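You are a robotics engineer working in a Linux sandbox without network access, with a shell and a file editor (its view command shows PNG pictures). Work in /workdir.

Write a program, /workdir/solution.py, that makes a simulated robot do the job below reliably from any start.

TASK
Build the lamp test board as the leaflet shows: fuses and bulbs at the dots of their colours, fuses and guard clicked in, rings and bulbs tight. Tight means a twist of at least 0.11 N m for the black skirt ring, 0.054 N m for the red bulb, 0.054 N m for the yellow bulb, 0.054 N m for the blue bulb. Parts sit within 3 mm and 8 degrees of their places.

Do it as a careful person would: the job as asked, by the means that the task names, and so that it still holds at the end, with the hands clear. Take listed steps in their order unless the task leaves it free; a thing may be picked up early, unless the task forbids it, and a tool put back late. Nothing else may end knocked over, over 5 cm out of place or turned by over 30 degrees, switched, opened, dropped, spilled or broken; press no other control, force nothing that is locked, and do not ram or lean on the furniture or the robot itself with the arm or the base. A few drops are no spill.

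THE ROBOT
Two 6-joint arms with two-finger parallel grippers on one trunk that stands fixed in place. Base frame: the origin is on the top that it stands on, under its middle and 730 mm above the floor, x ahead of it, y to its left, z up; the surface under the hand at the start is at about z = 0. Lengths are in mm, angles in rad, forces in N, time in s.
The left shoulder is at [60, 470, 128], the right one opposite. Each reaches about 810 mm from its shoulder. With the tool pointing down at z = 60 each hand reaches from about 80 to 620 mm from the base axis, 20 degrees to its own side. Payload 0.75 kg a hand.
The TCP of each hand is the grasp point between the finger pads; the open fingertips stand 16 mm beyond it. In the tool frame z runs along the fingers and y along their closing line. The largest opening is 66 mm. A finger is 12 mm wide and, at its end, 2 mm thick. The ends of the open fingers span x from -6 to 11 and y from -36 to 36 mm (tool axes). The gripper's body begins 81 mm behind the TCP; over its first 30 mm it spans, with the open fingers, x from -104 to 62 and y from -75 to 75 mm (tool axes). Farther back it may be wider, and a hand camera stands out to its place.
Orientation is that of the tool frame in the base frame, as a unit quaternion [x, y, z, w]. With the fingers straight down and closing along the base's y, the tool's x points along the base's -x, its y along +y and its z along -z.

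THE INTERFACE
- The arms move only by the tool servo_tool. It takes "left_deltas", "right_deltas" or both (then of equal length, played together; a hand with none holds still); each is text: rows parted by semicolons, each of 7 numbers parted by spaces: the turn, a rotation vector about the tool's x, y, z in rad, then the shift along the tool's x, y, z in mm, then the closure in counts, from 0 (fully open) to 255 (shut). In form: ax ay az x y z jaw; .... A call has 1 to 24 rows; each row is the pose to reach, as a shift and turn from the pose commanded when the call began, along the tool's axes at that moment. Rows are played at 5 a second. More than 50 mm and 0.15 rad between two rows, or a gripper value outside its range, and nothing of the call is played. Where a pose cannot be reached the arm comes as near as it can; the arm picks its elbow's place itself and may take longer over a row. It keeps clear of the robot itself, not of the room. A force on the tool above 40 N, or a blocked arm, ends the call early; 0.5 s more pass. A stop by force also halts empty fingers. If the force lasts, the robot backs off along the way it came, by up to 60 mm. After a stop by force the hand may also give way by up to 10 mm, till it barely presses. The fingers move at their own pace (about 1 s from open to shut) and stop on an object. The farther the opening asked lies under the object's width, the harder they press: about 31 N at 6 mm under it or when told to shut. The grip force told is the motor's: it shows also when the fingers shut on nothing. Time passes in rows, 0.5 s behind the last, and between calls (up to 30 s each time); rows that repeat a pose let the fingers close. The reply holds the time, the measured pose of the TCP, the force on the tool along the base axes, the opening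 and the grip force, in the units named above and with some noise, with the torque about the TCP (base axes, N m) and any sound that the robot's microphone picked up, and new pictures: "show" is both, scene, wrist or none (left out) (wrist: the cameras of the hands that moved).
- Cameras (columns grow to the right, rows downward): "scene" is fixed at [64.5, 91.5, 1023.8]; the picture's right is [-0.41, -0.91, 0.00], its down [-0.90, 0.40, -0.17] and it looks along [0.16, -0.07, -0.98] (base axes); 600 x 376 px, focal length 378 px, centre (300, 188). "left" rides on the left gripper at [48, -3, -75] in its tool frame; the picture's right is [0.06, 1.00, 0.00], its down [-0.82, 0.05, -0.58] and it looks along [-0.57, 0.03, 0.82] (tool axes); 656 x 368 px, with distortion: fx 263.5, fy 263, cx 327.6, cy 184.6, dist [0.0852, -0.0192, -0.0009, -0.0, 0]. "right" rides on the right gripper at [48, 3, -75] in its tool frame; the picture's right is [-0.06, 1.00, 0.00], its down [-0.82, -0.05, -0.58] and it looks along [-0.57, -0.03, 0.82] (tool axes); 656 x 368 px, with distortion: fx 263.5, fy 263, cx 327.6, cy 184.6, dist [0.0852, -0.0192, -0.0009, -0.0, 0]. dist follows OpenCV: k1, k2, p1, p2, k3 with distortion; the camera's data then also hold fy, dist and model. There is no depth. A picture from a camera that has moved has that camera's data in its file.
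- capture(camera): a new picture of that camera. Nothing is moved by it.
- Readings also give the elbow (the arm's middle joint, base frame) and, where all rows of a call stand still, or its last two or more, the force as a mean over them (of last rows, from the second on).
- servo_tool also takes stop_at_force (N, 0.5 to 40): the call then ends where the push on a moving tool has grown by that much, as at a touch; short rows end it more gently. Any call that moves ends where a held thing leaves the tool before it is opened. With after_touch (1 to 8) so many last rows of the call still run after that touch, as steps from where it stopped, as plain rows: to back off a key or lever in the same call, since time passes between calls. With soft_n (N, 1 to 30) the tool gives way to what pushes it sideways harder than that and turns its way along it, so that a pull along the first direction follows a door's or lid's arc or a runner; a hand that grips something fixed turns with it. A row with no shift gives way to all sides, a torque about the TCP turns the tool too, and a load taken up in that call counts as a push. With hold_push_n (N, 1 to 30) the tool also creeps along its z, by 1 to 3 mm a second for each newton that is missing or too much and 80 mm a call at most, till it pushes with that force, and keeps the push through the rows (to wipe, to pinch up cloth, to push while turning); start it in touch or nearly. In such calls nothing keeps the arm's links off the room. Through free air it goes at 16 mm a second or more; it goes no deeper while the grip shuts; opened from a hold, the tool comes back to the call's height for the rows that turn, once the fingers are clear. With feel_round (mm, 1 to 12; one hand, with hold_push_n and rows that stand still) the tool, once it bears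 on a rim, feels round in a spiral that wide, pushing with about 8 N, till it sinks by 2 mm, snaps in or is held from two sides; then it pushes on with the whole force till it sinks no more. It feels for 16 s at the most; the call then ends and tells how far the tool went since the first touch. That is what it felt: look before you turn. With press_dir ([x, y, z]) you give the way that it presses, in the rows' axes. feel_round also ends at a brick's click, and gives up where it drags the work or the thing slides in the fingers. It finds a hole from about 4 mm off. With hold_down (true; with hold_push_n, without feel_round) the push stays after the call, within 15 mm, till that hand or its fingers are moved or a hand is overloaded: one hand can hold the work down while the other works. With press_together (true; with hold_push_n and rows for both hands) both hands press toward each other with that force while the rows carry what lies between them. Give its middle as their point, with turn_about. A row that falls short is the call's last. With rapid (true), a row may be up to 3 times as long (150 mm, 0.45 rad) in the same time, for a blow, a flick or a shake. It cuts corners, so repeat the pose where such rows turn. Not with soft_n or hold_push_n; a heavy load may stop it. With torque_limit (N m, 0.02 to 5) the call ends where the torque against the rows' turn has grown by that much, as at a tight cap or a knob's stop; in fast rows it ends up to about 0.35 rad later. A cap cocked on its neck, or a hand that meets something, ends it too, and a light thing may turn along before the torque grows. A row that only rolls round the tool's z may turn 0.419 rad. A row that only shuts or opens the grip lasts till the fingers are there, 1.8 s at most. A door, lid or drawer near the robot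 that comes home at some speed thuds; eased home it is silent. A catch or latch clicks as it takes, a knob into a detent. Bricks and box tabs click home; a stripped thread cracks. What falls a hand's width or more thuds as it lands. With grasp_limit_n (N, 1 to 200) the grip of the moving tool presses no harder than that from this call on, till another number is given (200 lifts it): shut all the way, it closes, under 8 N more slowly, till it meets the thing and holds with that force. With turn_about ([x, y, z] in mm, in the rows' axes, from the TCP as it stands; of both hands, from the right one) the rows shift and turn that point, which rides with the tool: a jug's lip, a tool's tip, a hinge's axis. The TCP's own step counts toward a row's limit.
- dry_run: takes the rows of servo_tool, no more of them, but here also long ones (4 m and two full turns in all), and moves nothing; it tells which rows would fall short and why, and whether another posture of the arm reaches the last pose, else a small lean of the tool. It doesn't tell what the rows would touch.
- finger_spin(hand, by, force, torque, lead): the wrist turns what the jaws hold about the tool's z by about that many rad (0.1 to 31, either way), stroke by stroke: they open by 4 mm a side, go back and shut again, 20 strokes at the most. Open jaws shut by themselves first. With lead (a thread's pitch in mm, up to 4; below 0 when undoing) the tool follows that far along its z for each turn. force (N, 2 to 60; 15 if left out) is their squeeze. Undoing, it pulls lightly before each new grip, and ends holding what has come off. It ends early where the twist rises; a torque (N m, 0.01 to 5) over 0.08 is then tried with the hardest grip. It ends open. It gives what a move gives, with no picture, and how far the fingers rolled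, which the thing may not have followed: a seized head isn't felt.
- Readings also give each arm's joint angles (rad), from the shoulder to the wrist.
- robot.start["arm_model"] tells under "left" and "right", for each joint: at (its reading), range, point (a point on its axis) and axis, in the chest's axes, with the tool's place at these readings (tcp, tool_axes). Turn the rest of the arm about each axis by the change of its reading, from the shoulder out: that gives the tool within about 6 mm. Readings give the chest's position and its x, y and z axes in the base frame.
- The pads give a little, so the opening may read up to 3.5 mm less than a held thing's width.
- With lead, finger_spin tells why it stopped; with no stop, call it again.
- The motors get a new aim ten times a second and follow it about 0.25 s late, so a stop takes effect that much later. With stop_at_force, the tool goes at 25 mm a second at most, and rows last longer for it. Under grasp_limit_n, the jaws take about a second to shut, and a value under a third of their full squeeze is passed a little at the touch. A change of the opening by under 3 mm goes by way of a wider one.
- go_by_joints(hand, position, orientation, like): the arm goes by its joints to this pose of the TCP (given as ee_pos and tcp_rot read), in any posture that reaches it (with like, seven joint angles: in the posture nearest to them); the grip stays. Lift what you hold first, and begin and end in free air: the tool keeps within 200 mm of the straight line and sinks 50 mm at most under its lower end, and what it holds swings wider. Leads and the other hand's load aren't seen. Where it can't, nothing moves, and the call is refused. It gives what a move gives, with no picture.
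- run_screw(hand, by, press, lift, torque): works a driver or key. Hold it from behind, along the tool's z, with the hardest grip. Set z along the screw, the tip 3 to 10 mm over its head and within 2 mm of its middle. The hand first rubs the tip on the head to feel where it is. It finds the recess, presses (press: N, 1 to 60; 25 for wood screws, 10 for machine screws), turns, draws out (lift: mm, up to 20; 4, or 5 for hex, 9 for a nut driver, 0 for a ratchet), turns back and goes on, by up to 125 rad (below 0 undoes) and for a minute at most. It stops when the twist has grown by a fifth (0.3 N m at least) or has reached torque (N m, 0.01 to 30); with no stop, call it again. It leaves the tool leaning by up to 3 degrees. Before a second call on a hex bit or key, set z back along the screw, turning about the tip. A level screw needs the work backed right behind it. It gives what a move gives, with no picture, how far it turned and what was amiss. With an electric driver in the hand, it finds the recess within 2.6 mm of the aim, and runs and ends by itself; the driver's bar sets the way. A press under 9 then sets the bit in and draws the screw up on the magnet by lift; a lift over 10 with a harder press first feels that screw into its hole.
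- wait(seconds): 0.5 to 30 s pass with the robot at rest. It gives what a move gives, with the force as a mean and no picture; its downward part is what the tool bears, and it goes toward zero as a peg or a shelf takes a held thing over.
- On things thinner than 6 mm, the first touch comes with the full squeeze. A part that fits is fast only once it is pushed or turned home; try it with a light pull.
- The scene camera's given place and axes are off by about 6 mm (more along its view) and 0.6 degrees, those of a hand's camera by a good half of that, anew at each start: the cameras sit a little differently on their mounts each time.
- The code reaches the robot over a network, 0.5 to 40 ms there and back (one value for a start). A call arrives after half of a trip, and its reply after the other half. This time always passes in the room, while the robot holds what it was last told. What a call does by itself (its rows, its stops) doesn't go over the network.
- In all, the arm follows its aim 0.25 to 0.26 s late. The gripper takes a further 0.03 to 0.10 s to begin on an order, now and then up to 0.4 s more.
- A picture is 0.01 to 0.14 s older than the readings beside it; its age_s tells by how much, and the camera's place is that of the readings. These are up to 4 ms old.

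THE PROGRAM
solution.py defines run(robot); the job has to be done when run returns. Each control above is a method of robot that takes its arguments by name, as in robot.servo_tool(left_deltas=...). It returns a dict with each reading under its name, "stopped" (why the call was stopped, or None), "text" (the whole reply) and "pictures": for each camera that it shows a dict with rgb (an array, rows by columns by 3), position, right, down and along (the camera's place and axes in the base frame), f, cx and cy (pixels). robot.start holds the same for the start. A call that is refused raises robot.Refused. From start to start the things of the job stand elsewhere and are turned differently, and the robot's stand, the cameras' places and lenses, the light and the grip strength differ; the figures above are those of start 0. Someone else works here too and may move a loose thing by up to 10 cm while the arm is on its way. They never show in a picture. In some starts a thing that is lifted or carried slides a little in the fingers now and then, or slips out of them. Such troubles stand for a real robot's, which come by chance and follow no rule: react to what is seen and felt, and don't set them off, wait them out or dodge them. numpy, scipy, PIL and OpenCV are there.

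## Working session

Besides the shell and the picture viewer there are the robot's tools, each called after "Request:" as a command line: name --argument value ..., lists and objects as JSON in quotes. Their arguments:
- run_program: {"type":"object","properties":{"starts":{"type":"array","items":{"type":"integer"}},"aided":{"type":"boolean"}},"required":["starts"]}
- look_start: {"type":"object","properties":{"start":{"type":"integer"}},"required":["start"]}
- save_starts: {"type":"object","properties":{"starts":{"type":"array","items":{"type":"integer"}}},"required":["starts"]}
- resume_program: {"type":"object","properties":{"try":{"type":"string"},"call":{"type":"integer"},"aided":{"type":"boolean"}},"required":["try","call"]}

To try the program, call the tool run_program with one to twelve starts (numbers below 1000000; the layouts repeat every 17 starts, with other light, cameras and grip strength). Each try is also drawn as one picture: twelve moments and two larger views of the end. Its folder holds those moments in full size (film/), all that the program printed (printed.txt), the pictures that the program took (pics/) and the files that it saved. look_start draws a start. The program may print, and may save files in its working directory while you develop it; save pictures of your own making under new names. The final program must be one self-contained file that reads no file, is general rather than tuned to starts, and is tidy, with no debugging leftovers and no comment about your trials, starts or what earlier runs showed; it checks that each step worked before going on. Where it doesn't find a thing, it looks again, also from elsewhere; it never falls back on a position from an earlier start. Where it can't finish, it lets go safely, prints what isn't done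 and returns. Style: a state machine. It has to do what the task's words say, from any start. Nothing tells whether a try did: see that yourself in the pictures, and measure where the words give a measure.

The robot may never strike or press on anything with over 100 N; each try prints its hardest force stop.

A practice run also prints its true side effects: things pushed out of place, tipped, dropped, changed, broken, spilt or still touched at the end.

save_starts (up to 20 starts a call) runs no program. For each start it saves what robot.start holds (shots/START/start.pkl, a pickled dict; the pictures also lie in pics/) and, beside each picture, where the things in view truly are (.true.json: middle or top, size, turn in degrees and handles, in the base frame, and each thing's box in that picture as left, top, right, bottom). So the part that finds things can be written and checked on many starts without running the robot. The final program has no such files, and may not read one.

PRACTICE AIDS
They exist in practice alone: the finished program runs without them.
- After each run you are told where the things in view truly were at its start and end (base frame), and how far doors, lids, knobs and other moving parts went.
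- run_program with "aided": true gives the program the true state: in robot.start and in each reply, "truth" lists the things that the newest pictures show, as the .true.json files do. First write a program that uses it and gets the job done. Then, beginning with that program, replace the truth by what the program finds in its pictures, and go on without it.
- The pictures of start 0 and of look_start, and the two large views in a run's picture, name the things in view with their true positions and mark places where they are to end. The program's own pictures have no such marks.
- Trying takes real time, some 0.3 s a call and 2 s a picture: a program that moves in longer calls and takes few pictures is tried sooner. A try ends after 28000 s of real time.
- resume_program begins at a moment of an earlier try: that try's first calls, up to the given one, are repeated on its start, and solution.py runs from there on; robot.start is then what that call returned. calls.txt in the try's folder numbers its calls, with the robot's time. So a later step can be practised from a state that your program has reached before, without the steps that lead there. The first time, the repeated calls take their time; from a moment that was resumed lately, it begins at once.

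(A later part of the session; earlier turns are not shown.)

```bash
cd /workdir && cat src/b_view.py src/a_geom.py
```

```text
from a_geom import *

# ---------------------------------------------------------------- pictures

BRIGHT = np.array([1.0, 1.0, 1.0]) / 3 ** 0.5
ANY = np.zeros(3)


class View:
    """A picture, its lens, the pose of its camera and what is hidden in it."""

    def __init__(self, picture, q=None):
        self.q, self.cues = q, {}
        self.rgb = np.asarray(picture["rgb"], np.uint8)
        self.rows, self.columns = self.rgb.shape[:2]
        self.focal = np.array([picture["f"], picture.get("fy", picture["f"])], float)
        self.centre = np.array([picture["cx"], picture["cy"]], float) - 0.5
        self.dist = np.array(picture.get("dist", np.zeros(5)), float)
        axes = np.c_[picture["right"], picture["down"], picture["along"]]
        self.told = pose(Rotation.from_matrix(axes).as_matrix(), picture["position"])
        self.camera = self.told
        smooth = cv2.GaussianBlur(self.rgb.astype(np.float32), (0, 0), 0.6)
        self.tone = np.sqrt(smooth + 8.0)
        self.hue, self.saturation, self.value = cv2.split(cv2.cvtColor(smooth, cv2.COLOR_RGB2HSV))
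        self.hidden = np.zeros((self.rows, self.columns), np.uint8)

    def image_of(self, local):
        """Pixels of points given in the camera's axes."""
        depth = np.maximum(local[..., 2], 1.0)
        x = np.clip(local[..., 0] / depth, -1.7, 1.7)
        y = np.clip(local[..., 1] / depth, -1.1, 1.1)
        k1, k2, p1, p2, k3 = self.dist
        r2 = x * x + y * y
        scale = 1 + r2 * (k1 + r2 * (k2 + r2 * k3))
        u = x * scale + 2 * p1 * x * y + p2 * (r2 + 2 * x * x)
        v = y * scale + p1 * (r2 + 2 * y * y) + 2 * p2 * x * y
        return np.stack([u, v], -1) * self.focal + self.centre

    def project(self, points):
        return self.image_of(apply(inverse(self.camera), points))

    def local_rays(self, pixels):
        flat = ((np.asarray(pixels, float) - self.centre) / self.focal).reshape(-1, 1, 2)
        flat = cv2.undistortPoints(flat, np.eye(3), self.dist).reshape(-1, 2)
        return unit(np.c_[flat, np.ones(len(flat))]).reshape(np.shape(pixels)[:-1] + (3,))

    def rays(self, pixels):
        return self.local_rays(pixels) @ self.camera[:3, :3].T

    def on_level(self, pixels, height):
        """Where the pixels' rays meet the level plane at this height."""
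        rays, eye = self.rays(pixels), self.camera[:3, 3]
        return eye + rays * ((height - eye[2]) / np.minimum(rays[..., 2:], -0.02))

    def sample(self, image, pixels, how=cv2.INTER_LINEAR):
        flat = np.asarray(pixels, np.float32).reshape(-1, 2)
        count = len(flat)
        grid = np.resize(flat, (count // 1024 + 1, min(max(count, 1), 1024), 2))
        values = cv2.remap(image, grid, None, how, borderMode=cv2.BORDER_REPLICATE)
        values = values.reshape((-1,) + image.shape[2:])[:count]
        return values.reshape(np.shape(pixels)[:-1] + image.shape[2:])

    def shows(self, pixels, hidden=None):
        u, v = pixels[..., 0], pixels[..., 1]
        inside = (u > 2) & (v > 2) & (u < self.columns - 3) & (v < self.rows - 3)
        mask = self.hidden if hidden is None else hidden
        return inside & (self.sample(mask, pixels, cv2.INTER_NEAREST) == 0)

    def cover(self, mask, local, grow=2):
        """Marks the convex body with these corners (camera axes) in a mask."""
        if local[:, 2].max() < 5:
            return
        flat = (local[:, :2] / np.maximum(local[:, 2:], 2.0)).astype(np.float32)
        frame = np.float32([[-1.5, -0.9], [1.5, -0.9], [1.5, 0.9], [-1.5, 0.9]])
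        area, hull = cv2.intersectConvexConvex(cv2.convexHull(flat * 500), frame * 500)
        if area <= 0:
            return
        hull = hull.reshape(-1, 2) / 500
        share = np.linspace(0, 1, 8, endpoint=False)[None, :, None]
        rim = (hull[:, None] * (1 - share) + np.roll(hull, -1, 0)[:, None] * share).reshape(-1, 2)
        outline = np.round(self.image_of(np.c_[rim, np.ones(len(rim))])).astype(np.int32)
        cv2.fillPoly(mask, [outline], 1)
        if grow:
            cv2.polylines(mask, [outline], True, 1, 2 * grow)

    def hidden_with(self, bodies):
        """The mask of what is hidden, with these convex bodies added."""
        mask = self.hidden.copy()
        for body in bodies:
            self.cover(mask, apply(inverse(self.camera), body))
        return mask

    def painted(self, colour):
        """The pixels of a red, yellow or blue paint."""
        middle, span, least = {"red": (-4, 13, 0.35), "yellow": (52, 14, 0.4), "blue": (225, 25, 0.2)}[colour]
        return (np.abs(wrap(self.hue - middle, 360)) < span) & (self.saturation > least) & (self.value > 55)

    def wooden(self):
        return (np.abs(self.hue - 22) < 16) & (self.saturation > 0.27) & (self.value > 60)

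    def blobs(self, mask, least=12):
        count, labels, boxes, _ = cv2.connectedComponentsWithStats((mask & (self.hidden == 0)).astype(np.uint8))
        return [Blob(self, np.argwhere(labels[v:v + high, u:u + wide] == label)[:, ::-1] + (u, v))
                for label, (u, v, wide, high, area) in enumerate(boxes) if label and area >= least]


class Blob:
    """A connected patch of pixels."""

    def __init__(self, view, pixels):
        self.view, self.pixels, self.centre = view, pixels, pixels.mean(0)
        self.oval = len(pixels) / (4 * np.pi * np.sqrt(np.linalg.det(np.cov(pixels.T, bias=True) + np.eye(2) / 12)))

    def size_at(self, height):
        """The diameter of a level disc at this height that would look as large."""
        here, right, below = self.view.on_level(self.centre + [(0, 0), (1, 0), (0, 1)], height)
        return np.sqrt(4 / np.pi * len(self.pixels) * length(np.cross(right - here, below - here)))


class Edges:
    """Points on edges: place, direction, the side that is 'inside' and the colour change toward it."""

    def __init__(self, points, along, inward, change=ANY, weight=1.0):
        self.points = np.asarray(points, float).reshape(-1, 3)
        self.along = np.broadcast_to(along, self.points.shape)
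        self.inward = np.broadcast_to(inward, self.points.shape)
        self.change = np.broadcast_to(change, self.points.shape)
        self.weight = np.broadcast_to(weight, len(self.points))

    def fields(self):
        return self.points, self.along, self.inward, self.change, self.weight

    def __len__(self):
        return len(self.points)

    def __getitem__(self, keep):
        return Edges(*(field[keep] for field in self.fields()))

    def moved(self, T):
        R = T[:3, :3]
        return Edges(apply(T, self.points), self.along @ R.T, self.inward @ R.T, self.change, self.weight)


def joined(parts):
    return Edges(*(np.concatenate(field) for field in zip(*(part.fields() for part in parts))))


def line(a, b, inward, change=ANY, step=2.0, weight=1.0):
    a, b = np.asarray(a, float), np.asarray(b, float)
    count = max(1, round(length(b - a) / step))
    share = (np.arange(count)[:, None] + 0.5) / count
    return Edges(a + share * (b - a), unit(b - a), inward, change, weight)


def circle(centre, radius, change=ANY, count=32, weight=1.0, axes=(X, Y)):
    angle = (np.arange(count)[:, None] + 0.5) * 2 * np.pi / count
    out = np.cos(angle) * axes[0] + np.sin(angle) * axes[1]
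    along = np.cos(angle) * axes[1] - np.sin(angle) * axes[0]
    return Edges(np.asarray(centre, float) + radius * out, along, -out, change, weight)


def rectangle(centre, half_x, half_y, change=ANY, step=2.0, weight=1.0):
    centre = np.asarray(centre, float)
    sides = []
    for sign in (-1, 1):
        for u, v, a, b in ((X, Y, half_x, half_y), (Y, X, half_y, half_x)):
            middle = centre + sign * b * v
            sides.append(line(middle - (a - 0.7) * u, middle + (a - 0.7) * u, -sign * v, change, step, weight))
    return joined(sides)


def flanks(eye, a, b, radius, change=ANY, step=2.0, weight=1.0):
    """The two lines where a cylinder from a to b turns away from the eye."""
    a, b = np.asarray(a, float), np.asarray(b, float)
    axis = unit(b - a)
    toward = eye - a - axis * np.dot(eye - a, axis)
    cosine = min(radius / max(length(toward), 1e-6), 1.0)
    lines = []
    for sign in (-1, 1):
        out = cosine * unit(toward) + sign * np.sqrt(1 - cosine ** 2) * np.cross(axis, unit(toward))
        lines.append(line(a + radius * out, b + radius * out, -out, change, step, weight))
    return joined(lines)[:None if cosine < 0.9 else 0]


def ball_rim(eye, centre, radius, change=ANY, count=48):
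    toward = eye - np.asarray(centre, float)
    cosine = radius / length(toward)
    u = unit(np.cross(toward, [0.31, 0.57, 0.13]))
    v = np.cross(unit(toward), u)
    middle = centre + unit(toward) * radius * cosine
    return circle(middle, radius * np.sqrt(max(1 - cosine ** 2, 0.01)), change, count, axes=(u, v))


def facing(edges, eye, slack=0.0):
    """Which points of a circle lie on the side of their cylinder that is turned to the eye."""
    return (unit(eye - edges.points) * edges.inward).sum(1) < -slack


def box_rim(eye, low, high, change=ANY, step=2.0, creases=0.0):
    """The outline of a box as the eye sees it; with a weight for them, also the edges between its visible faces."""
    corners, edges = np.array([low, high], float), [line(0 * X, X, Y)[:0]]
    shown = np.array([eye < corners[0], eye > corners[1]])
    for axis, i, j in itertools.product(range(3), (0, 1), (0, 1)):
        u, v = (axis + 1) % 3, (axis + 2) % 3
        ends = corners.copy()
        ends[:, u], ends[:, v] = corners[i, u], corners[j, v]
        inward = unit(corners.mean(0) - ends.mean(0))
        if shown[i, u] != shown[j, v]:
            edges.append(line(*ends, inward, change, step))
        elif shown[i, u] and creases:
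            edges.append(line(*ends, unit(np.cross(ends[1] - ends[0], eye - ends[0])), ANY, step, creases))
    edges = joined(edges)
    return edges[np.abs((unit(eye - edges.points) * edges.along).sum(1)) < 0.93]


def beside(edges, eye, radius, bottom, top):
    """Those edge points that an upright cylinder round the origin does not hide."""
    points, sight = edges.points, eye - edges.points
    shares = np.clip((np.array([[bottom], [top]]) - points[:, 2]) / (sight[:, 2] + 1e-9), 0, 1)
    nearest = -(points * sight)[:, :2].sum(1) / ((sight[:, :2] ** 2).sum(1) + 1e-9)
    passing = points + sight * np.clip(nearest, shares.min(0), shares.max(0))[:, None]
    return edges[(np.hypot(passing[:, 0], passing[:, 1]) > radius) | (shares.max(0) == 0)]


class Match:
    """The steps of colour that a picture shows across a model's edges."""

    STEP = 0.5
    FAINT = 0.09

    def __init__(self, view, edges, local, reach, hidden=None):
        seen = edges.moved(local)
        pixels = view.image_of(seen.points)
        keep = view.shows(pixels, hidden) & (seen.points[:, 2] > 10)
        self.view, self.edges, self.pixels = view, edges[keep], pixels[keep]
        seen = seen[keep]
        along = unit(view.image_of(seen.points + 0.2 * seen.along) - self.pixels)
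        normal = np.c_[-along[:, 1], along[:, 0]]
        inward = view.image_of(seen.points + 0.2 * seen.inward) - self.pixels
        self.normal = normal * np.where((normal * inward).sum(1) < 0, -1, 1)[:, None]
        steps = np.arange(-reach - 1.5, reach + 1.6, self.STEP)
        path = self.pixels[:, None] + steps[None, :, None] * self.normal[:, None]
        tone = sum(view.sample(view.tone, path + side * along[:, None]) for side in (-1.2, 0, 1.2)) / 3
        light = tone ** 2
        rise = (light[:, 3:] - light[:, :-3]) / (3 * self.STEP)
        slope = self.measure(rise)
        strength = self.measure((tone[:, 3:] - tone[:, :-3]) / (3 * self.STEP))[:, 1:-1]
        before, here, after = slope[:, :-2], slope[:, 1:-1], slope[:, 2:]
        peak = (here >= before) & (here > after) & (strength > self.FAINT)
        peak &= view.shows(path[:, 2:-3], hidden)
        bend = np.minimum(before - 2 * here + after, -1e-6)
        self.offset = steps[2:-3] + self.STEP * (0.5 + np.clip(0.5 * (before - after) / bend, -0.5, 0.5))
        self.strength = np.where(peak, strength, 0.0)

    def __len__(self):
        return len(self.pixels)

    def measure(self, rise):
        """The rise in the colour that each edge expects, or in any colour."""
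        change = self.edges.change[:, None]
        return np.where(change.any(2), (rise * change).sum(2), np.linalg.norm(rise, axis=2))

    def across(self, local):
        """How far each model point has moved across its edge, in pixels."""
        pixels = self.view.image_of(apply(local, self.edges.points))
        return ((pixels - self.pixels) * self.normal).sum(1)

    def nearest(self, across, scale):
        """For each point the miss of the likeliest step, and how much it counts."""
        miss = self.offset - across[:, None]
        merit = self.strength / (self.strength + 0.5) / (1 + (miss / scale) ** 2)
        rows, best = np.arange(len(miss)), merit.argmax(1)
        miss, merit = miss[rows, best], merit[rows, best]
        return miss, merit / (1 + (miss / scale) ** 2) * self.edges.weight

    def best_slide(self, reach):
        """How far each point goes across its edge when the whole model slides to where it meets the most steps."""
        merit = self.strength ** 2 / (self.strength ** 2 + 0.3 ** 2) * self.edges.weight[:, None]
        merit = np.max([np.roll(merit, k, 1) * (1 - (k / 4.5) ** 2) for k in range(-3, 4)], 0)
        slides = np.array(list(itertools.product(np.arange(-reach, reach + 0.1), repeat=2)))
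        slides = slides[np.hypot(*slides.T) <= reach]
        across = slides @ self.normal.T
        columns = np.clip(((across + reach) / self.STEP + 1).astype(int), 0, merit.shape[1] - 1)
        return across[merit[np.arange(len(merit)), columns].sum(1).argmax()]

    def support(self, local):
        """The share of the model's edges that the picture confirms."""
        near = np.abs(self.offset - self.across(local)[:, None]) < 1.0
        strength = (self.strength * near).max(1)
        return float(np.average(np.minimum(strength / 0.25, 1.0), weights=self.edges.weight))


class Fit:
    """A model's pose in the camera's axes, moved till its edges lie on those of the picture.

    place(values) gives that pose; spread tells how far each value is expected to be from zero.
    """

    def __init__(self, view, edges_for, place, spread, reaches=(8, 4, 2.5), hidden=None, start=None):
        spread = np.asarray(spread, float)
        values = np.zeros(len(spread)) if start is None else np.array(start, float)
        nudges = np.diag(np.minimum(spread, 1.0) * 1e-3)
        self.support, self.count, self.share = 0.0, 0, 0.0
        self.information = np.zeros((len(spread),) * 2)
        for reach in reaches:
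            local = place(values)
            edges = edges_for(inverse(local)[:3, 3])
            match = Match(view, edges, local, reach, hidden)
            if len(match) < 8:
                break
            slopes = np.stack([match.across(place(values + d)) / d.sum() for d in nudges], 1)
            origin = values
            if reach > 4:
                weighted = 0.3 * slopes.T * match.edges.weight
                values = values + np.linalg.solve(weighted @ slopes + np.diag(spread ** -2),
                                                  weighted @ match.best_slide(reach))
            for scale in np.geomspace(min(0.6 * reach, 2 + 0.1 * reach), np.clip(0.15 * reach, 0.6, 1.5), 6):
                miss, weight = match.nearest(slopes @ (values - origin), scale)
                self.information = 2.0 * (slopes.T * weight) @ slopes
                pull = 2.0 * slopes.T @ (weight * miss) - values / spread ** 2
                values = values + np.linalg.solve(self.information + np.diag(spread ** -2), pull)
        else:
            self.support = match.support(place(values))
            self.count, self.share = len(match), len(match) / len(edges)
        self.match, self.values, self.local = match, values, place(values)
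        self.covariance = np.linalg.inv(self.information + np.diag(spread ** -2))
import contextlib
import itertools
import re

import cv2
import numpy as np
from scipy.optimize import least_squares
from scipy.spatial.transform import Rotation

# ---------------------------------------------------------------- geometry

X, Y, Z = np.eye(3)


def unit(v):
    v = np.asarray(v, float)
    return v / np.maximum(np.linalg.norm(v, axis=-1, keepdims=True), 1e-12)


def length(v):
    return float(np.linalg.norm(v))


def turn(vector):
    """Rotation matrix of a rotation vector."""
    return cv2.Rodrigues(np.asarray(vector, float))[0]


def turn_vector(matrix):
    return Rotation.from_matrix(matrix).as_rotvec()


def turn_onto(a, b):
    """The least rotation that takes the direction a to the direction b."""
    axis = np.cross(a, b)
    return turn(unit(axis) * np.arctan2(length(axis), np.dot(a, b)))


def wrap(angle, period=2 * np.pi):
    return (angle + period / 2) % period - period / 2


def pose(rotation=np.eye(3), position=(0, 0, 0)):
    T = np.eye(4)
    T[:3, :3] = rotation
    T[:3, 3] = position
    return T


def shift(x, y, z):
    return pose(position=(x, y, z))


def raised(T, height):
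    return shift(0, 0, height) @ T


def spin(angle):
    return pose(turn(Z * angle))


def inverse(T):
    return pose(T[:3, :3].T, -T[:3, :3].T @ T[:3, 3])


def apply(T, points):
    return np.asarray(points, float) @ T[:3, :3].T + T[:3, 3]


def step_pose(step):
    """Pose of six numbers: a shift and a rotation vector."""
    return pose(turn(step[3:]), step[:3])


def pose_step(T):
    return np.r_[T[:3, 3], turn_vector(T[:3, :3])]


def heading(direction):
    return float(np.arctan2(direction[1], direction[0]))


def level(angle):
    """The level unit vector with this heading."""
    return np.array([np.cos(angle), np.sin(angle), 0.0])


def tilt(T):
    return float(np.arccos(np.clip(T[2, 2], -1, 1)))


def pointing_down(position, yaw, pitch=0.0):
    """Tool pose with the fingers down; its camera looks toward the heading yaw."""
    return pose(turn(Z * yaw) @ turn(-Y * pitch) @ np.diag([-1.0, 1.0, -1.0]), position)
```

```bash
cd /workdir && cat src/f_room.py src/d_fingers.py src/e_board.py && cat dev/common.py dev/hooks.py dev/t10.py && cat tmp/ed.py tmp/sh.py tmp/load.py
```

```text
from e_board import *

# ---------------------------------------------------------------- what stands in the way

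POLE_RADIUS = 20.0  # of the robot's mast, at the origin
STAND_HALF = 560.0  # a wall may stand right beside the robot, so the elbows stay within its width
CLUTTER_TOP, CLUTTER_SLOPE = 35.0, 2.0  # unknown things: their height at the rim, and its rise inward


def box(half_x, half_y, bottom, top):
    return np.array(list(itertools.product((-half_x, half_x), (-half_y, half_y), (bottom, top))), float)


def lathe(*profile):
    """Corners of a round body from its (radius, height) pairs."""
    return np.vstack([circle(Z * height, radius * 1.01, count=16).points for radius, height in profile])


def hand_points(width):
    """Points on the outside of the gripper, in the tool's axes."""
    finger = [(x, y, z) for z, xs, ys in ((15.5, (-1, 8.5), (0, 2)), (7, (-4.5, 10), (1, 5.7)), (-2, (-7.5, 12), (2, 9.6)),
                                          (-15, (-12, 15), (3, 15)), (-32, (-18, 18), (5, 23)),
                                          (-55, (-27, 32), (7, 26))) for x in xs for y in ys]
    body = [(x, y, -81) for x in (-35, 0, 35) for y in (-75, -40, 0, 40, 75)]
    brackets = [(x, y, z) for x, z in ((-104, -81), (-70, -81), (65, -62), (80, -85)) for y in (-25, 25)]
    return np.vstack(on_fingers(finger, width) + [body, brackets])


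class Solids:
    """Upright prisms round sets of corners."""

    def __init__(self, bodies):
        angles = np.arange(16) * np.pi / 8
        turns = [np.radians(cv2.minAreaRect(body[:, :2].astype(np.float32))[2]) + angles for body in bodies]
        self.normals = np.array([[np.cos(a), np.sin(a)] for a in turns]).reshape(-1, 2, 16)
        self.extents = np.array([(body[:, :2] @ n).max(0) for body, n in zip(bodies, self.normals)]).reshape(-1, 1, 16)
        self.tops = np.array([body[:, 2].max() for body in bodies]).reshape(-1, 1)

    def clearances(self, points):
        aside = (points[:, :2] @ self.normals - self.extents).max(2)
        return np.maximum(aside, points[:, 2] - self.tops).min(0, initial=100.0)


class Room:
    """A map of the table: where it is bare, and where things stand that are no part of the job."""

    CELL, CORNER, CELLS = 4.0, np.array([-120.0, -720.0]), (200, 360)

    def __init__(self):
        cells = np.stack(np.meshgrid(*map(np.arange, self.CELLS), indexing="ij"), -1)
        self.places = np.dstack([self.CORNER + cells * self.CELL, np.zeros(self.CELLS)])
        self.depth = np.full(self.CELLS, -100.0)
        self.bare = np.zeros(self.CELLS)

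    def inset(self, mask):
        return cv2.distanceTransform(mask.astype(np.uint8), cv2.DIST_L2, 5) * self.CELL

    def chart(self, views, known_in):
        """Maps the table from pictures; known_in(view) masks the job's own things."""
        wood, other, seen = np.zeros((3,) + self.CELLS)
        for view in views:
            pixels = view.project(self.places)
            shown = view.shows(pixels) & (unit(view.camera[:3, 3] - self.places)[..., 2] > 0.45)
            open_to_view = shown & view.shows(pixels, known_in(view))
            wooden = view.sample(view.wooden().astype(np.uint8), pixels, cv2.INTER_NEAREST) > 0
            steepness = unit(view.camera[:3, 3] - self.places)[..., 2] ** 6
            wood += steepness * (open_to_view & wooden)
            other += steepness * (open_to_view & ~wooden)
            seen += shown
        free = cv2.morphologyEx(((seen > 0) & (wood >= 0.7 * other)).astype(np.uint8), cv2.MORPH_CLOSE, np.ones((2, 2)))
        _, labels, boxes, _ = cv2.connectedComponentsWithStats(free, connectivity=4)
        free = labels == 1 + boxes[1:, 4].argmax()
        self.depth = self.inset(~free) - self.inset(free)
        self.bare = self.inset(free & (wood >= 2 * other))

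    def at(self, layer, points):
        cells = np.clip(np.round((points[..., :2] - self.CORNER) / self.CELL), 0, np.array(self.CELLS) - 1).astype(int)
        return layer[cells[..., 0], cells[..., 1]]

    def clearance(self, points):
        """How far points keep from the unknown things and from the robot's mast."""
        depth, height = self.at(self.depth, points), points[:, 2]
        low = np.maximum(-depth, height - CLUTTER_TOP)
        leaning = (height - CLUTTER_SLOPE * np.minimum(depth, 150)) / np.hypot(1, CLUTTER_SLOPE)
        return float(min(low.min(), leaning.min(), np.hypot(points[:, 0], points[:, 1]).min() - POLE_RADIUS))


def arm_clearance(arm, q):
    """How far the arm's links keep from the robot's mast and from where a wall may stand."""
    q = q + arm.offsets
    tool, joints, _ = arm.chain.frames(q)
    crook = joints[0] + turn(Z * q[0] * arm.chain.sense) @ turn(Y * q[1]) @ (Z * arm.chain.upper[2])
    links = np.vstack([np.linspace(joints[2], joints[4], 8), np.linspace(joints[4], apply(tool, -81 * Z), 4)])
    return min(np.hypot(links[:, 0], links[:, 1]).min() - POLE_RADIUS - 40, STAND_HALF - abs(crook[1]) - 10)
from c_arm import *

# ---------------------------------------------------------------- the fingers in their own camera

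# Corners of a finger in the tool's axes; y counts from its inner face.
TIP_NEAR, TIP_FAR, TIP_OUTER = (8.4, 0, 15.3), (-1.15, 0, 15.3), (8.63, 1.97, 15.3)
ROOT_FAR, MIDDLE_OUTER = (-19.2, 5.07, -35), (13.85, 13.08, -10)
FINGER_BODIES = (
    np.array([TIP_NEAR, TIP_FAR, TIP_OUTER, (-1.2, 2, 15.3), (-32, 8.6, -70), (-32, 26, -70), (18.5, 23, -32),
              (19, 5, -38), (20, 26, -66), (20, 7, -66)]),
    np.array([(x, y, z) for y in (5.2, 24.5) for x, z in ((19, -38), (26.5, -45), (30, -50), (32, -55), (32, -60),
                                                          (28, -66), (0, -80))]),
)


def on_fingers(points, width):
    return [(np.asarray(points, float) + Y * width / 2) * [1, side, 1] for side in (-1, 1)]


def finger_edges(width):
    darker = -unit([1, 0.6, 0.2])
    edges = []
    for side, (near, far, outer, root, middle) in zip(
            (-1, 1), on_fingers([TIP_NEAR, TIP_FAR, TIP_OUTER, ROOT_FAR, MIDDLE_OUTER], width)):
        edges += [line(near, far, side * Y, darker, 1.0)[1:-1], line(far, root, side * Y, darker)[1:],
                  line(outer, middle, -X, darker, 1.5)[1:]]
    return joined(edges)


def hide_fingers(view, mount, width, grow=2):
    for body in FINGER_BODIES:
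        for corners in on_fingers(body, width):
            view.cover(view.hidden, apply(inverse(mount), corners), grow)


def fit_fingers(view, mount, width):
    """Fits the outline of the fingers; the values are the camera's step from this mount."""
    edges = finger_edges(width)
    spread = [5, 5, 7, 0.007, 0.007, 0.007]

    def place(values):
        return inverse(mount @ step_pose(values))

    starts = [np.r_[x, y, z, 0, 0, 0] for x in (-3, 3) for y in (-3, 3) for z in (-5, 5)]
    fits = [Fit(view, lambda eye: edges, place, spread, (20, 12, 6, 2.5), start=start) for start in starts]
    return max(fits, key=lambda fit: fit.support)
from d_fingers import *

# ---------------------------------------------------------------- the wooden base

# The base's axes: x from the red dot to the blue one, y from the fuses to the lamps, z up from the table.
COLOURS = ("red", "yellow", "blue")
BOARD_HALF, BOARD_TOP = (150.0, 65.0), 18.0
BLOCK_HALF, BLOCK_TOP = (73.6, 9.9), 22.7
LAMP_STEP, LAMP_Y, DOT_Y = 95.0, 24.0, -8.0
FUSE_STEP, FUSE_Y = 50.0, -42.0
ON_WOOD = {"red": unit([0.1, -1, -0.3]), "yellow": unit([0.3, 0.8, -0.6]), "blue": unit([-0.8, 0, 0.8])}
ON_BLACK = {"red": X, "yellow": unit([1, 0.8, 0]), "blue": unit([0, 0.4, 1])}


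def lamp_dot(index):
    return np.array([(index - 1) * LAMP_STEP, DOT_Y, BOARD_TOP + 0.1])


def fuse_dot(index):
    return np.array([(index - 1) * FUSE_STEP, FUSE_Y, BLOCK_TOP + 0.1])


BOARD_EDGES = joined([rectangle([0, -0.3, BOARD_TOP], 149.05, 64.35, unit([0.5, 1, 0]), 4.0, 0.4)]
                     + [circle(lamp_dot(i), 5.94, ON_WOOD[colour], 24) for i, colour in enumerate(COLOURS)])
FUSE_DOT_EDGES = joined([circle(fuse_dot(i), 4.06, ON_BLACK[colour], 16) for i, colour in enumerate(COLOURS)])
BLOCK_EDGES = rectangle([0, FUSE_Y, BLOCK_TOP], *BLOCK_HALF, -BRIGHT, 3.0, 0.7)


def board_edges(eye):
    far_side = ((eye - BLOCK_EDGES.points) * BLOCK_EDGES.inward).sum(1) > -8
    return joined([BOARD_EDGES, FUSE_DOT_EDGES, BLOCK_EDGES[far_side]])


def fit_board(view, board, spread, reaches, hidden=None, pivot=(0, 0, BOARD_TOP)):
    """Fits the base near this pose; the values are a step about the pivot, in the base's axes."""
    local, back = inverse(view.camera) @ board @ shift(*pivot), inverse(shift(*pivot))
    return Fit(view, board_edges, lambda values: local @ step_pose(values) @ back, spread, reaches, hidden)


def find_board(view, hidden_for=lambda board: None):
    """Searches a picture for the base by pairs of its dots; gives the best fit or None."""
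    dots = [(i, view.on_level(blob.centre, BOARD_TOP + 2))
            for i, colour in enumerate(COLOURS) for blob in view.blobs(view.painted(colour))
            if blob.oval > 0.93 and 5 < blob.size_at(BOARD_TOP) < 17]
    best = None
    for (i, first), (j, second) in itertools.combinations(dots, 2):
        for dot in (lamp_dot, fuse_dot):
            if i == j or not 0.78 < length(second - first) / length(dot(j) - dot(i)) < 1.25:
                continue
            middle, eye = (first + second) / 2, view.camera[:3, 3]
            middle = eye + (middle - eye) * length(dot(j) - dot(i)) / length(second - first)
            pivot = (dot(i) + dot(j)) / 2
            board = shift(*middle) @ spin(heading(second - first)) @ shift(*-pivot)
            fit = fit_board(view, board, [8, 8, 15, 0.08, 0.08, 0.05], (12, 8, 4, 2.5), hidden_for(board), pivot)
            if fit.support > 0.65 and fit.share > 0.3 and (best is None or fit.support > best.support):
                best = fit
            if best is not None and best.support > 0.85:
                return best
    return best


class Sighting:
    """The base as one hand's camera saw it, with the arm's motor angles."""

    SPREAD = np.array([20, 20, 20, 0.1, 0.1, 0.1])
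    UNMODELLED = np.array([0.3, 0.3, 0.3, 0.002, 0.002, 0.002])

    def __init__(self, arm, view, fit):
        fit = Fit(view, board_edges, lambda values, local=fit.local: local @ step_pose(values), self.SPREAD, (2.5,))
        self.arm, self.q, self.local = arm, view.q, fit.local
        self.weight = np.linalg.cholesky(np.linalg.inv(fit.covariance + np.diag(self.UNMODELLED ** 2))).T


def calibrate(arms, sightings, finger_fits):
    """Sets the joints' zero offsets and the cameras' mounts so that all sightings agree; gives the base's pose."""
    last = sightings[-1]
    guess = last.arm.camera_at(last.q) @ last.local
    finger_weights = [np.linalg.cholesky(np.linalg.inv(fit.covariance)).T for fit in finger_fits]

    def adopt(values):
        for arm, own in zip(arms, values[3:].reshape(2, 12)):
            arm.offsets, arm.mount = own[:6], arm.told_mount @ step_pose(own[6:])
        return shift(*values[:2], 0) @ spin(values[2])

    def misses(values):
        board, found = adopt(values), []
        for own, fit, weight in zip(values[3:].reshape(2, 12), finger_fits, finger_weights):
            found += [own[:6] / 0.04, weight @ (own[6:] - fit.values)]
        for seen in sightings:
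            found.append(seen.weight @ pose_step(inverse(seen.arm.camera_at(seen.q) @ seen.local) @ board))
        return np.concatenate(found)

    start = np.concatenate([[*guess[:2, 3], heading(guess[:3, 0])]]
                           + [np.r_[arm.offsets, fit.values] for arm, fit in zip(arms, finger_fits)])
    start = least_squares(misses, start, x_scale="jac", max_nfev=8).x
    result = least_squares(misses, start, x_scale="jac", loss="cauchy", f_scale=3.0, max_nfev=12)
    #D log('calibration', len(sightings), np.sqrt(np.mean(result.fun ** 2)), np.abs(result.fun).max(), result.x[:3], *[np.r_[o[:6] * 1000, o[6:9], o[9:] * 1000].round(1) for o in result.x[3:].reshape(2, 12)])
    return adopt(result.x)
def truth_of(kind,T):
    best=None
    for e in EVENTS[::-1]:
        for t in e.get('truth') or []:
            if t['name'].split()[-1]==kind.name.split()[-1] and t['name'].split()[0]==kind.name.split()[0]:
                c=apply(T,(kind.corners.max(0)+kind.corners.min(0))/2); d=c-t['centre']
                if length(d)<25: return t,d
    return None,None
def truth_error(kind,T):
    t,d=truth_of(kind,T)
    if t is None: return f'(none at {T[:3,3].round()})'
    return f"({d[0]:.0f},{d[1]:.0f},{d[2]:.0f};{wrap(np.degrees(heading(T[:3,0]))-t['yaw'],180) if kind.period else 0:.0f})"
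def truth_on_board():
    T=SPY.truth or []; b=[t for t in T if 'base' in t['name']]
    if b: truth_on_board.b=b[0]
    if not hasattr(truth_on_board,'b'): return ''
    b=truth_on_board.b; B=inverse(shift(*b['centre'][:2],0)@spin(np.radians(b['yaw']))); s=f"base {b['centre'][:2]} {b['yaw']}"
    for t in T:
        p=apply(B,t['centre'])
        if t is not b and abs(p[0])<160 and abs(p[1])<75: s+=f" | {t['name'].split()[-1]} {p[0]:.0f},{p[1]:.0f} z{t['foot_top_z'][0]:.0f}-{t['foot_top_z'][1]:.0f} y{t['yaw']-b['yaw']:.0f} t{t['tilt']}"
    return s
def lp(T): return np.r_[T[:3,3],np.degrees(turn_vector(T[:3,:3]))].round(1)
def truth_on_board(seat=None):
    T=SPY.truth or []; b=[t for t in T if 'base' in t['name']]
    if b: truth_on_board.b=b[0]
    if not hasattr(truth_on_board,'b'): return ''
    b=truth_on_board.b; B=inverse(shift(*b['centre'][:2],0)@spin(np.radians(b['yaw']))); s=f"  base {b['centre'][0]:.0f},{b['centre'][1]:.0f} {b['yaw']:.0f}"
    for t in T:
        p=apply(B,t['centre'])
        if t is not b and abs(p[0])<160 and abs(p[1])<75 and (seat is None or length(p[:2]-seat.pose[:2,3])<24): s+=f" | {t['name'].split()[-1]} {p[0]:.0f},{p[1]:.0f} z{t['foot_top_z'][0]:.0f}-{t['foot_top_z'][1]:.0f} y{t['yaw']-b['yaw']:.0f} t{t['tilt']}"
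    return s
def state(a,tag,goal,*more): log(' ',tag,a.tool[:3,3]-goal[:3,3],'w',a.width,a.grip,'F',a.force,'tw',a.twist,'lead',((a.aim-a.q-a.chain.sag(a.q))*1000).round(),*more)
def on_state(job,state):
    n=state.__name__; log('--',n)
    if n in ('choose','reach_round','recover','search','tamp','check','finish'):
        S=job.station; keep=S.views,S.finger_fits,S.robot; S.views,S.finger_fits,S.robot=[],{},None; places=S.room.places; S.room.places=None
        for a in S.arms: a.robot=None
        import zlib; open(f'state_{SPY.n}_{n}.pkz','wb').write(zlib.compress(dumps(job)))
        S.views,S.finger_fits,S.robot=keep; S.room.places=places
        for a in S.arms: a.robot=S.robot
import io
def dumps(o):
    class P(pickle.Pickler):
        def persistent_id(s,x): return x.__name__ if isinstance(x,type) and globals().get(x.__name__) is x and x.__module__==Job.__module__ else None
    f=io.BytesIO(); P(f).dump(o); return f.getvalue()
def loads(b):
    class U(pickle.Unpickler):
        def persistent_load(s,n): return globals()[n]
    return U(io.BytesIO(b)).load()
def resumed(robot):
    import zlib,base64; job=loads(zlib.decompress(base64.b64decode(SAVED))); S=job.station; S.robot=robot; S.room.places=Room().places; SPY.n=SAVED_N
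    for a in S.arms: a.robot=robot
    event('start',start=None,truth=robot.truth); return job
def main(robot):
    if 'SAVED' in globals(): job=resumed(robot); return job.run(getattr(job,SAVED_STATE))
    event('start',start={k:v for k,v in robot.start.items() if k!='pictures'},truth=robot.truth)
    job=Job(robot); prepare(job); job.run()
def prepare(job): pass
def run(robot): guarded(main,robot)
import pickle, time, traceback
EVENTS = []
_logf = open('log.txt', 'w')
np.set_printoptions(precision=2, suppress=True, linewidth=200)
class Spy:
    def __init__(s, robot):
        s._r = robot; s.start = robot.start; s.Refused = robot.Refused; s.n = 0; s.pics = 0; s.clock = 0; s.truth = robot.start.get('truth')
        global SPY; SPY = s
    def __getattr__(s, name):
        def call(**kw):
            s.n += 1
            try: r = getattr(s._r, name)(**kw)
            except s.Refused as e:
                log('REFUSED', name, str(e)[:300]); raise
            s.pics += len(r.get('pictures', {})); s.clock = r.get('clock', s.clock); s.last = r
            if r.get('truth'): s.truth = r['truth']
            extra = [l for l in r['text'].split('\n') if not l.startswith(('clock', 'left_', 'right_', 'chest', 'left joints', 'right joints', 'taken'))]
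            if any(extra) and name != 'dry_run': log('  >', name, ' | '.join(extra)[:500])
            return r
        return call
def log(*a):
    _logf.write(f'[{SPY.n} p{SPY.pics} {SPY.clock:.0f}s] ' + ' '.join(f'{x:.2f}' if isinstance(x, (float, np.floating)) else str(x) for x in a) + '\n'); _logf.flush()
def event(kind, **d): EVENTS.append(dict(kind=kind, n=SPY.n, pic=SPY.pics, **d))
def guarded(f, robot):
    t0 = time.time(); c0 = time.process_time(); spy = Spy(robot)
    try: f(spy)
    except Exception: log(traceback.format_exc()); print(traceback.format_exc()[-500:])
    log('real', time.time() - t0, 'cpu', time.process_time() - c0)
    pickle.dump(EVENTS, open('events.pkl', 'wb'))
_on_state=on_state
def on_state(job,state):
    _on_state(job,state)
    done=sum(s.done for s in job.seats)
    if done!=getattr(on_state,'done',-1): on_state.done,on_state.t=done,SPY.clock
    if on_state.t==0 and 'SAVED' in globals(): on_state.t=SPY.clock
    if SPY.clock>1900 or SPY.clock-on_state.t>420: raise RuntimeError('time')
def sub(f,a,b,n=1):
    f='/workdir/'+f if '/' in f else __import__('glob').glob(f'/workdir/src/{f}_*.py')[0]
    s=open(f).read(); assert s.count(a)>=1,(f,a); assert n==0 or s.count(a)==1,('many',f,a); open(f,'w').write(s.replace(a,b))
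def between(f,a,b,new):
    f='/workdir/'+f if '/' in f else __import__('glob').glob(f'/workdir/src/{f}_*.py')[0]
    s=open(f).read(); i=s.index(a); j=s.index(b,i+1) if b else len(s); open(f,'w').write(s[:i]+new+s[j:])
from load import *
import re
QUIET[0]=True
def seated(word,tags=('RESULT',),runs=('019*','020*','021*')):
    """views of a seat: v.seat pose as the picture shows it, v.t truth"""
    for run in sorted(r for g in runs for r in glob.glob('runs/'+g)):
        if not glob.glob(run+'/events.pkl'): continue
        want={}; cur=''
        for l in open(run+'/log.txt'):
            m=re.match(r'\[(\d+) p(\d+) \d+s\] +(\S+) (.*)',l)
            if not m: continue
            if m[3]=='PLAN': cur=m[4]
            if m[3] in tags and word in cur[:14]: want[int(m[2])]=COLOURS.index(re.search(r'(\w+) dot',cur)[1])
        for v in views(run,lambda e:e['pic'] in want):
            i=want[v.e['pic']]; B=v.e['board']; at=np.array([(i-1)*95,24,0.])
            hid=v.hidden_with([apply(B,box(29,22,18,56)+[(j-1)*95,24,0]) for j in range(3)]+[apply(B,box(77,13,18,41)+[0,-42,0])])
            f=fit_board(v,B,[1.5,1.5,.6,.003,.003,.01],(8,4,2.5),hid,at); v.seat=v.camera@f.local@shift(*at); v.id=f"{run[-2:]}:{v.e['pic']}"
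            T=[t for t in v.e['truth'] if word in t['name'] and length((t['centre']-v.seat[:3,3])[:2])<14]
            v.t=max(T,key=lambda t:t['centre'][2]) if T else None
            if v.t: yield v
if __name__=='__main__':
    k=Shell(); ims=[]; R=[]
    for v in seated('shell'):
        home=raised(v.seat,27); f=k.fit(v,home,np.array([1,1,4,.03,.03,.1]),(14,4,2.5),above=k.sunk); m=pose_step(inverse(home)@f.pose)
        R.append(f"{v.id} {v.t['foot_top_z'][1]:.0f} {f.score:.2f} {m[2]:.1f}")
        if v.id in sys.argv: 
            ims.append(np.vstack([crop(v,home[:3,3]+18*Z,27,260),crop(v,home[:3,3]+18*Z,27,260,draw(v,[apply(inverse(v.camera)@home,circle(24.8*Z,14.2).points)],4,draw(v,[f],4),(255,0,0)),4)]))
    print(' | '.join(R))
    if ims: cv2.imwrite('tmp/a.png',np.hstack(ims))
import sys,pickle,glob,json; sys.path[:0]=['tmp','src']
import cv2,numpy as np
from mont import mont
np.set_printoptions(precision=2,suppress=True,linewidth=200)
def pics(run): return sorted([f for f in glob.glob(run+'/pics/*.png') if not f.split('/')[-1].startswith('000_')],key=lambda f:int(f.split('/')[-1].split('_')[0]))
def picture(f):
    d=json.load(open(f[:-4]+'.json')); d['rgb']=cv2.imread(f)[:,:,::-1].copy(); return d
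def events(run): return pickle.load(open(run+'/events.pkl','rb'))
import mk
from sol import *
import sol
class Fake:
    def __init__(s,run,E=None):
        E=E or events(run); s.start=dict(E[0]['start']); s.start['pictures']={n:picture(f'{run}/pics/000_{n}.png') for n in('left','right','scene')}
def draw(v,fits,sc=2,im=None,col=(0,255,0)):
    if im is None: im=cv2.resize(v.rgb[:,:,::-1],None,fx=sc,fy=sc,interpolation=cv2.INTER_CUBIC)
    for f in fits:
        P=apply(f.local,f.match.edges.points) if hasattr(f,'local') else f
        for u in (v.image_of(P)+0.5)*sc-0.5: cv2.circle(im,tuple(np.round(u).astype(int)),(sc>2)+(sc>6)*2,col,-1)
    return im
def outline(v,im,sc=2,mask=None):
    cs,_=cv2.findContours(cv2.resize(v.hidden if mask is None else mask,None,fx=sc,fy=sc,interpolation=0),cv2.RETR_LIST,1); cv2.drawContours(im,cs,-1,(255,255,0),1); return im
def views(run,test=lambda e:True):
    P=pics(run);E=events(run); cal=[e for e in E if e['kind']=='calibrated']; rb=Fake(run,E); arms={n:Arm(rb,n) for n in('left','right')}
    for a,o,m in zip(arms.values(),cal[0]['offsets'],cal[0]['mounts']): a.offsets,a.mount=o,m
    for e in E:
        if e['kind']=='view' and test(e):
            v=View(picture(P[e['pic']-1]),e['q']); a=arms[e['arm']]; v.camera=a.camera_at(v.q); hide_fingers(v,a.mount,e['width']); v.e=e; v.arm=a; v.run=run; v.board=cal[0]['board']; yield v
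def crop(v,p,r,size=300,im=None,sc=1,flip=True):
    c=v.project(np.array(p,float)); h=r*263/length(p-v.camera[:3,3]); k=size/(2*h)
    M=np.array([[k/sc,0,size/2-k*(c[0]+.5-.5/sc)],[0,k/sc,size/2-k*(c[1]+.5-.5/sc)]]); o=cv2.warpAffine(v.rgb[:,:,::-1] if im is None else im,M,(size,size),flags=cv2.INTER_CUBIC)
    return o[::-1,::-1].copy() if flip else o
def kinds(): return [Fuse(c) for c in COLOURS]+[Guard(),Foot(),Shell(),Ring()]+[Bulb(c) for c in COLOURS]
def same(k,t): return t['name'].split()[-1]==k.name.split()[-1] and t['name'].split()[0]==k.name.split()[0]
def tmid(t):
    c=np.array(t['centre'])
    if t['name'].endswith('bulb'): c=c+14*Z if t['tilt']<30 else c+14*level(np.radians(t['yaw']+90))
    return c
def alltruth(E,upto=10**9):
    T=[]
    for e in E:
        if e['n']>upto: break
        for t in e.get('truth') or []:
            if not any(u['name']==t['name'] and length(np.subtract(u['centre'],t['centre']))<10 for u in T): T.append(t)
    return T
def lp(T): return np.r_[T[:3,3],np.degrees(turn_vector(T[:3,:3]))].round(1)
```

```bash
cd /workdir && rm -f tmp/a.png; time python3 tmp/sh.py; cat tmp/dz.py; python3 tmp/dz.py shell | head -70
```

```text
34:58 52 0.63 -1.8 | 34:76 52 0.64 -1.7 | 34:79 52 0.66 -2.7 | 35:58 52 0.67 -2.4 | 36:61 52 0.63 -1.7 | 36:64 52 0.61 0.3 | 36:67 52 0.64 -2.3 | 39:68 52 0.67 -2.5 | 39:72 52 0.70 -3.6 | 39:73 52 0.63 -2.0 | 39:78 52 0.73 -1.1 | 40:67 52 0.76 -0.4 | 40:70 52 0.78 -0.7 | 40:77 52 0.69 -2.7 | 40:78 52 0.69 -2.5 | 40:79 52 0.70 -1.2 | 42:56 52 0.71 -2.9 | 42:62 52 0.62 -0.5 | 42:65 57 0.65 -1.4 | 42:66 57 0.68 0.5 | 36:34 52 0.65 -1.9 | 40:32 52 0.68 0.3 | 41:41 52 0.62 -2.2 | 51:62 52 0.65 -2.1 | 51:63 52 0.69 -3.1 | 51:64 52 0.70 -3.2 | 51:65 52 0.67 -3.4 | 55:58 52 0.67 -2.9 | 55:61 52 0.69 -3.4 | 55:62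 52 0.78 -0.5 | 55:65 52 0.62 -2.9 | 55:66 52 0.64 -2.7 | 55:67 52 0.65 -2.9 | 55:68 52 0.65 -3.7 | 58:69 52 0.70 -2.0 | 58:72 52 0.62 -4.6 | 58:75 52 0.93 -0.4 | 60:56 52 0.68 -3.0 | 60:57 52 0.69 -1.1 | 60:60 52 0.67 -1.7 | 60:64 56 0.57 1.3 | 61:54 52 0.63 -2.7 | 61:57 52 0.66 -1.9 | 61:60 52 0.72 -0.4 | 62:51 52 0.66 -2.1 | 62:54 52 0.60 -2.9 | 62:57 52 0.60 -1.3 | 63:52 52 0.67 -2.8 | 63:55 52 0.74 -1.5 | 63:61 56 0.85 -2.1 | 64:51 52 0.78 -0.1 | 64:54 52 0.69 -1.6 | 64:66 52 0.70 -1.0 | 66:51 52 0.64 -2.2 | 66:54 52 0.72 -5.0 | 66:55 52 0.72 -2.5 | 66:58 52 0.67 -3.4 | 66:59 52 0.71 -2.7 | 66:60 52 0.70 -2.4 | 67:53 52 0.69 -3.3 | 67:54 52 0.71 -3.4 | 67:55 52 0.74 -3.0 | 67:56 52 0.73 -0.8 | 67:59 52 0.63 -2.0 | 67:63 52 0.56 -1.2
import sys,glob,re,numpy as np
word=sys.argv[1]; nums=lambda s:[float(x) for x in re.findall(r'-?\d+\.?\d*',s)]
for run in sorted(glob.glob('runs/019*')+glob.glob('runs/02*')) if len(sys.argv)<3 else sorted(glob.glob('runs/'+sys.argv[2])):
    cur=''; out=[]
    for l in open(run+'/log.txt'):
        m=re.match(r'\[(\d+) p(\d+) \d+s\] +(\S+) (.*)',l)
        if not m: continue
        if m[3]=='PLAN': cur=m[4]; s=''
        if word not in cur[:14] or 'True' not in cur: continue
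        B=[nums(b) for b in re.findall(r'\[([^\]]*)\]',m[4])]
        if m[3]=='PLAN': z0=B[0][2]; h=0
        if m[3]=='seen': z0+=B[0][2]; s=f's{z0:.1f}'
        if m[3]=='held': h+=B[0][2]*(nums(m[4])[1]>.6)
        if m[3]=='sunk': s+=f' h{h:.1f}>{B[0][2]:.1f}'
        if m[3]=='RESULT' and s:
            t=re.search(word+r' \S+ z(\S+) y(\S+)',m[4][20:]); out.append(s[:70]+' ='+(t[1] if t else '?')); s=''
    if out: print(run[5:8]+run[-3:],' | '.join(out[:5]))
019t34 s-1.1 h1.0>-2.2 =27-52 | s-1.7 h2.2>-0.2 =27-52 | s-0.4 h1.7>-1.7 =27-52
019t35 s-0.9 h0.2>-1.4 =27-52
019t36 s0.6 h-0.9>-0.8 =27-52 | s-1.3 h-0.4>-0.8 =27-52 | s-1.6 h-0.6>-0.6 =27-52
019t39 s-1.0 h-1.1>-0.5 =27-52 | s-0.3 h0.3>-1.3 =27-52 | s-0.3 h-0.4>-0.7 =27-52
019t40 s-1.3 h-0.9>-0.3 =27-52 | s-0.2 h0.6>-1.1 =27-52 | s-0.8 h-0.2>-1.0 =27-52
019t42 s-0.1 h0.0>0.6 h2.0>-2.4 =27-52 | s-1.1 h0.3>-0.9 =27-52 | s0.2 h1.0>-1.3 =26-57
020t36 s0.9 h-0.4>-1.1 =27-52
020t40 s-0.9 h-0.2>-0.6 =27-52
020t41 s0.5 h0.0>0.3 =27-52
021t51 s-0.6 h1.2>-0.7 h0.9>0.2 =27-52
021t55 s0.6 h-0.1>-1.2 =27-52 | s0.3 h0.0>-0.8 =27-52 | s-0.7 h0.8>-1.8 =27-52
021t58 s-0.6 h-0.2>-1.4 =27-52 | s-0.3 h-0.6>0.9 =27-52 | s-0.8 h1.3>-1.9 =27-52
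021t60 s-1.5 h-0.0>-1.3 =27-52 | s-1.4 h-0.3>-0.3 =27-52 | s-0.9 h0.0>3.0 =26-56
021t61 s-1.4 h1.9>-2.4 =27-52 | s-0.2 h0.3>-0.8 =27-52 | s-3.5 h3.4>-0.9 =27-52
021t62 s-0.9 h-0.4>-0.7 =27-52 | s0.2 h0.7>-1.6 =27-52 | s-1.0 h-0.5>-0.8 =27-52
021t63 s1.6 h1.8>-2.9 =27-52 | s1.1 h1.0>-1.8 =27-52 | s-3.1 h-0.7>2.3 =26-56
021t64 s-0.6 h-0.5>0.1 =27-52 | s-0.6 h0.1>-0.7 =27-52 | s-0.8 h-0.1>-1.1 =27-52
021t66 s-0.6 h0.5>-1.6 =27-52 | s-1.2 h-0.2>-1.1 =27-52 | s-0.7 h1.6>-2.2 =27-52
021t67 s-0.3 h-1.1>0.6 =27-52 | s0.2 h-0.2>-0.6 =27-52 | s-1.2 h1.3>-1.6 =27-52
real	0m3.327s
user	0m3.431s
sys	0m0.092s
```

```bash
cd /workdir && rm -f tmp/a.png; python3 tmp/sh.py 58:72 58:75 66:54 40:70 60:64 63:61 >/dev/null
```

```text
(no output)
```

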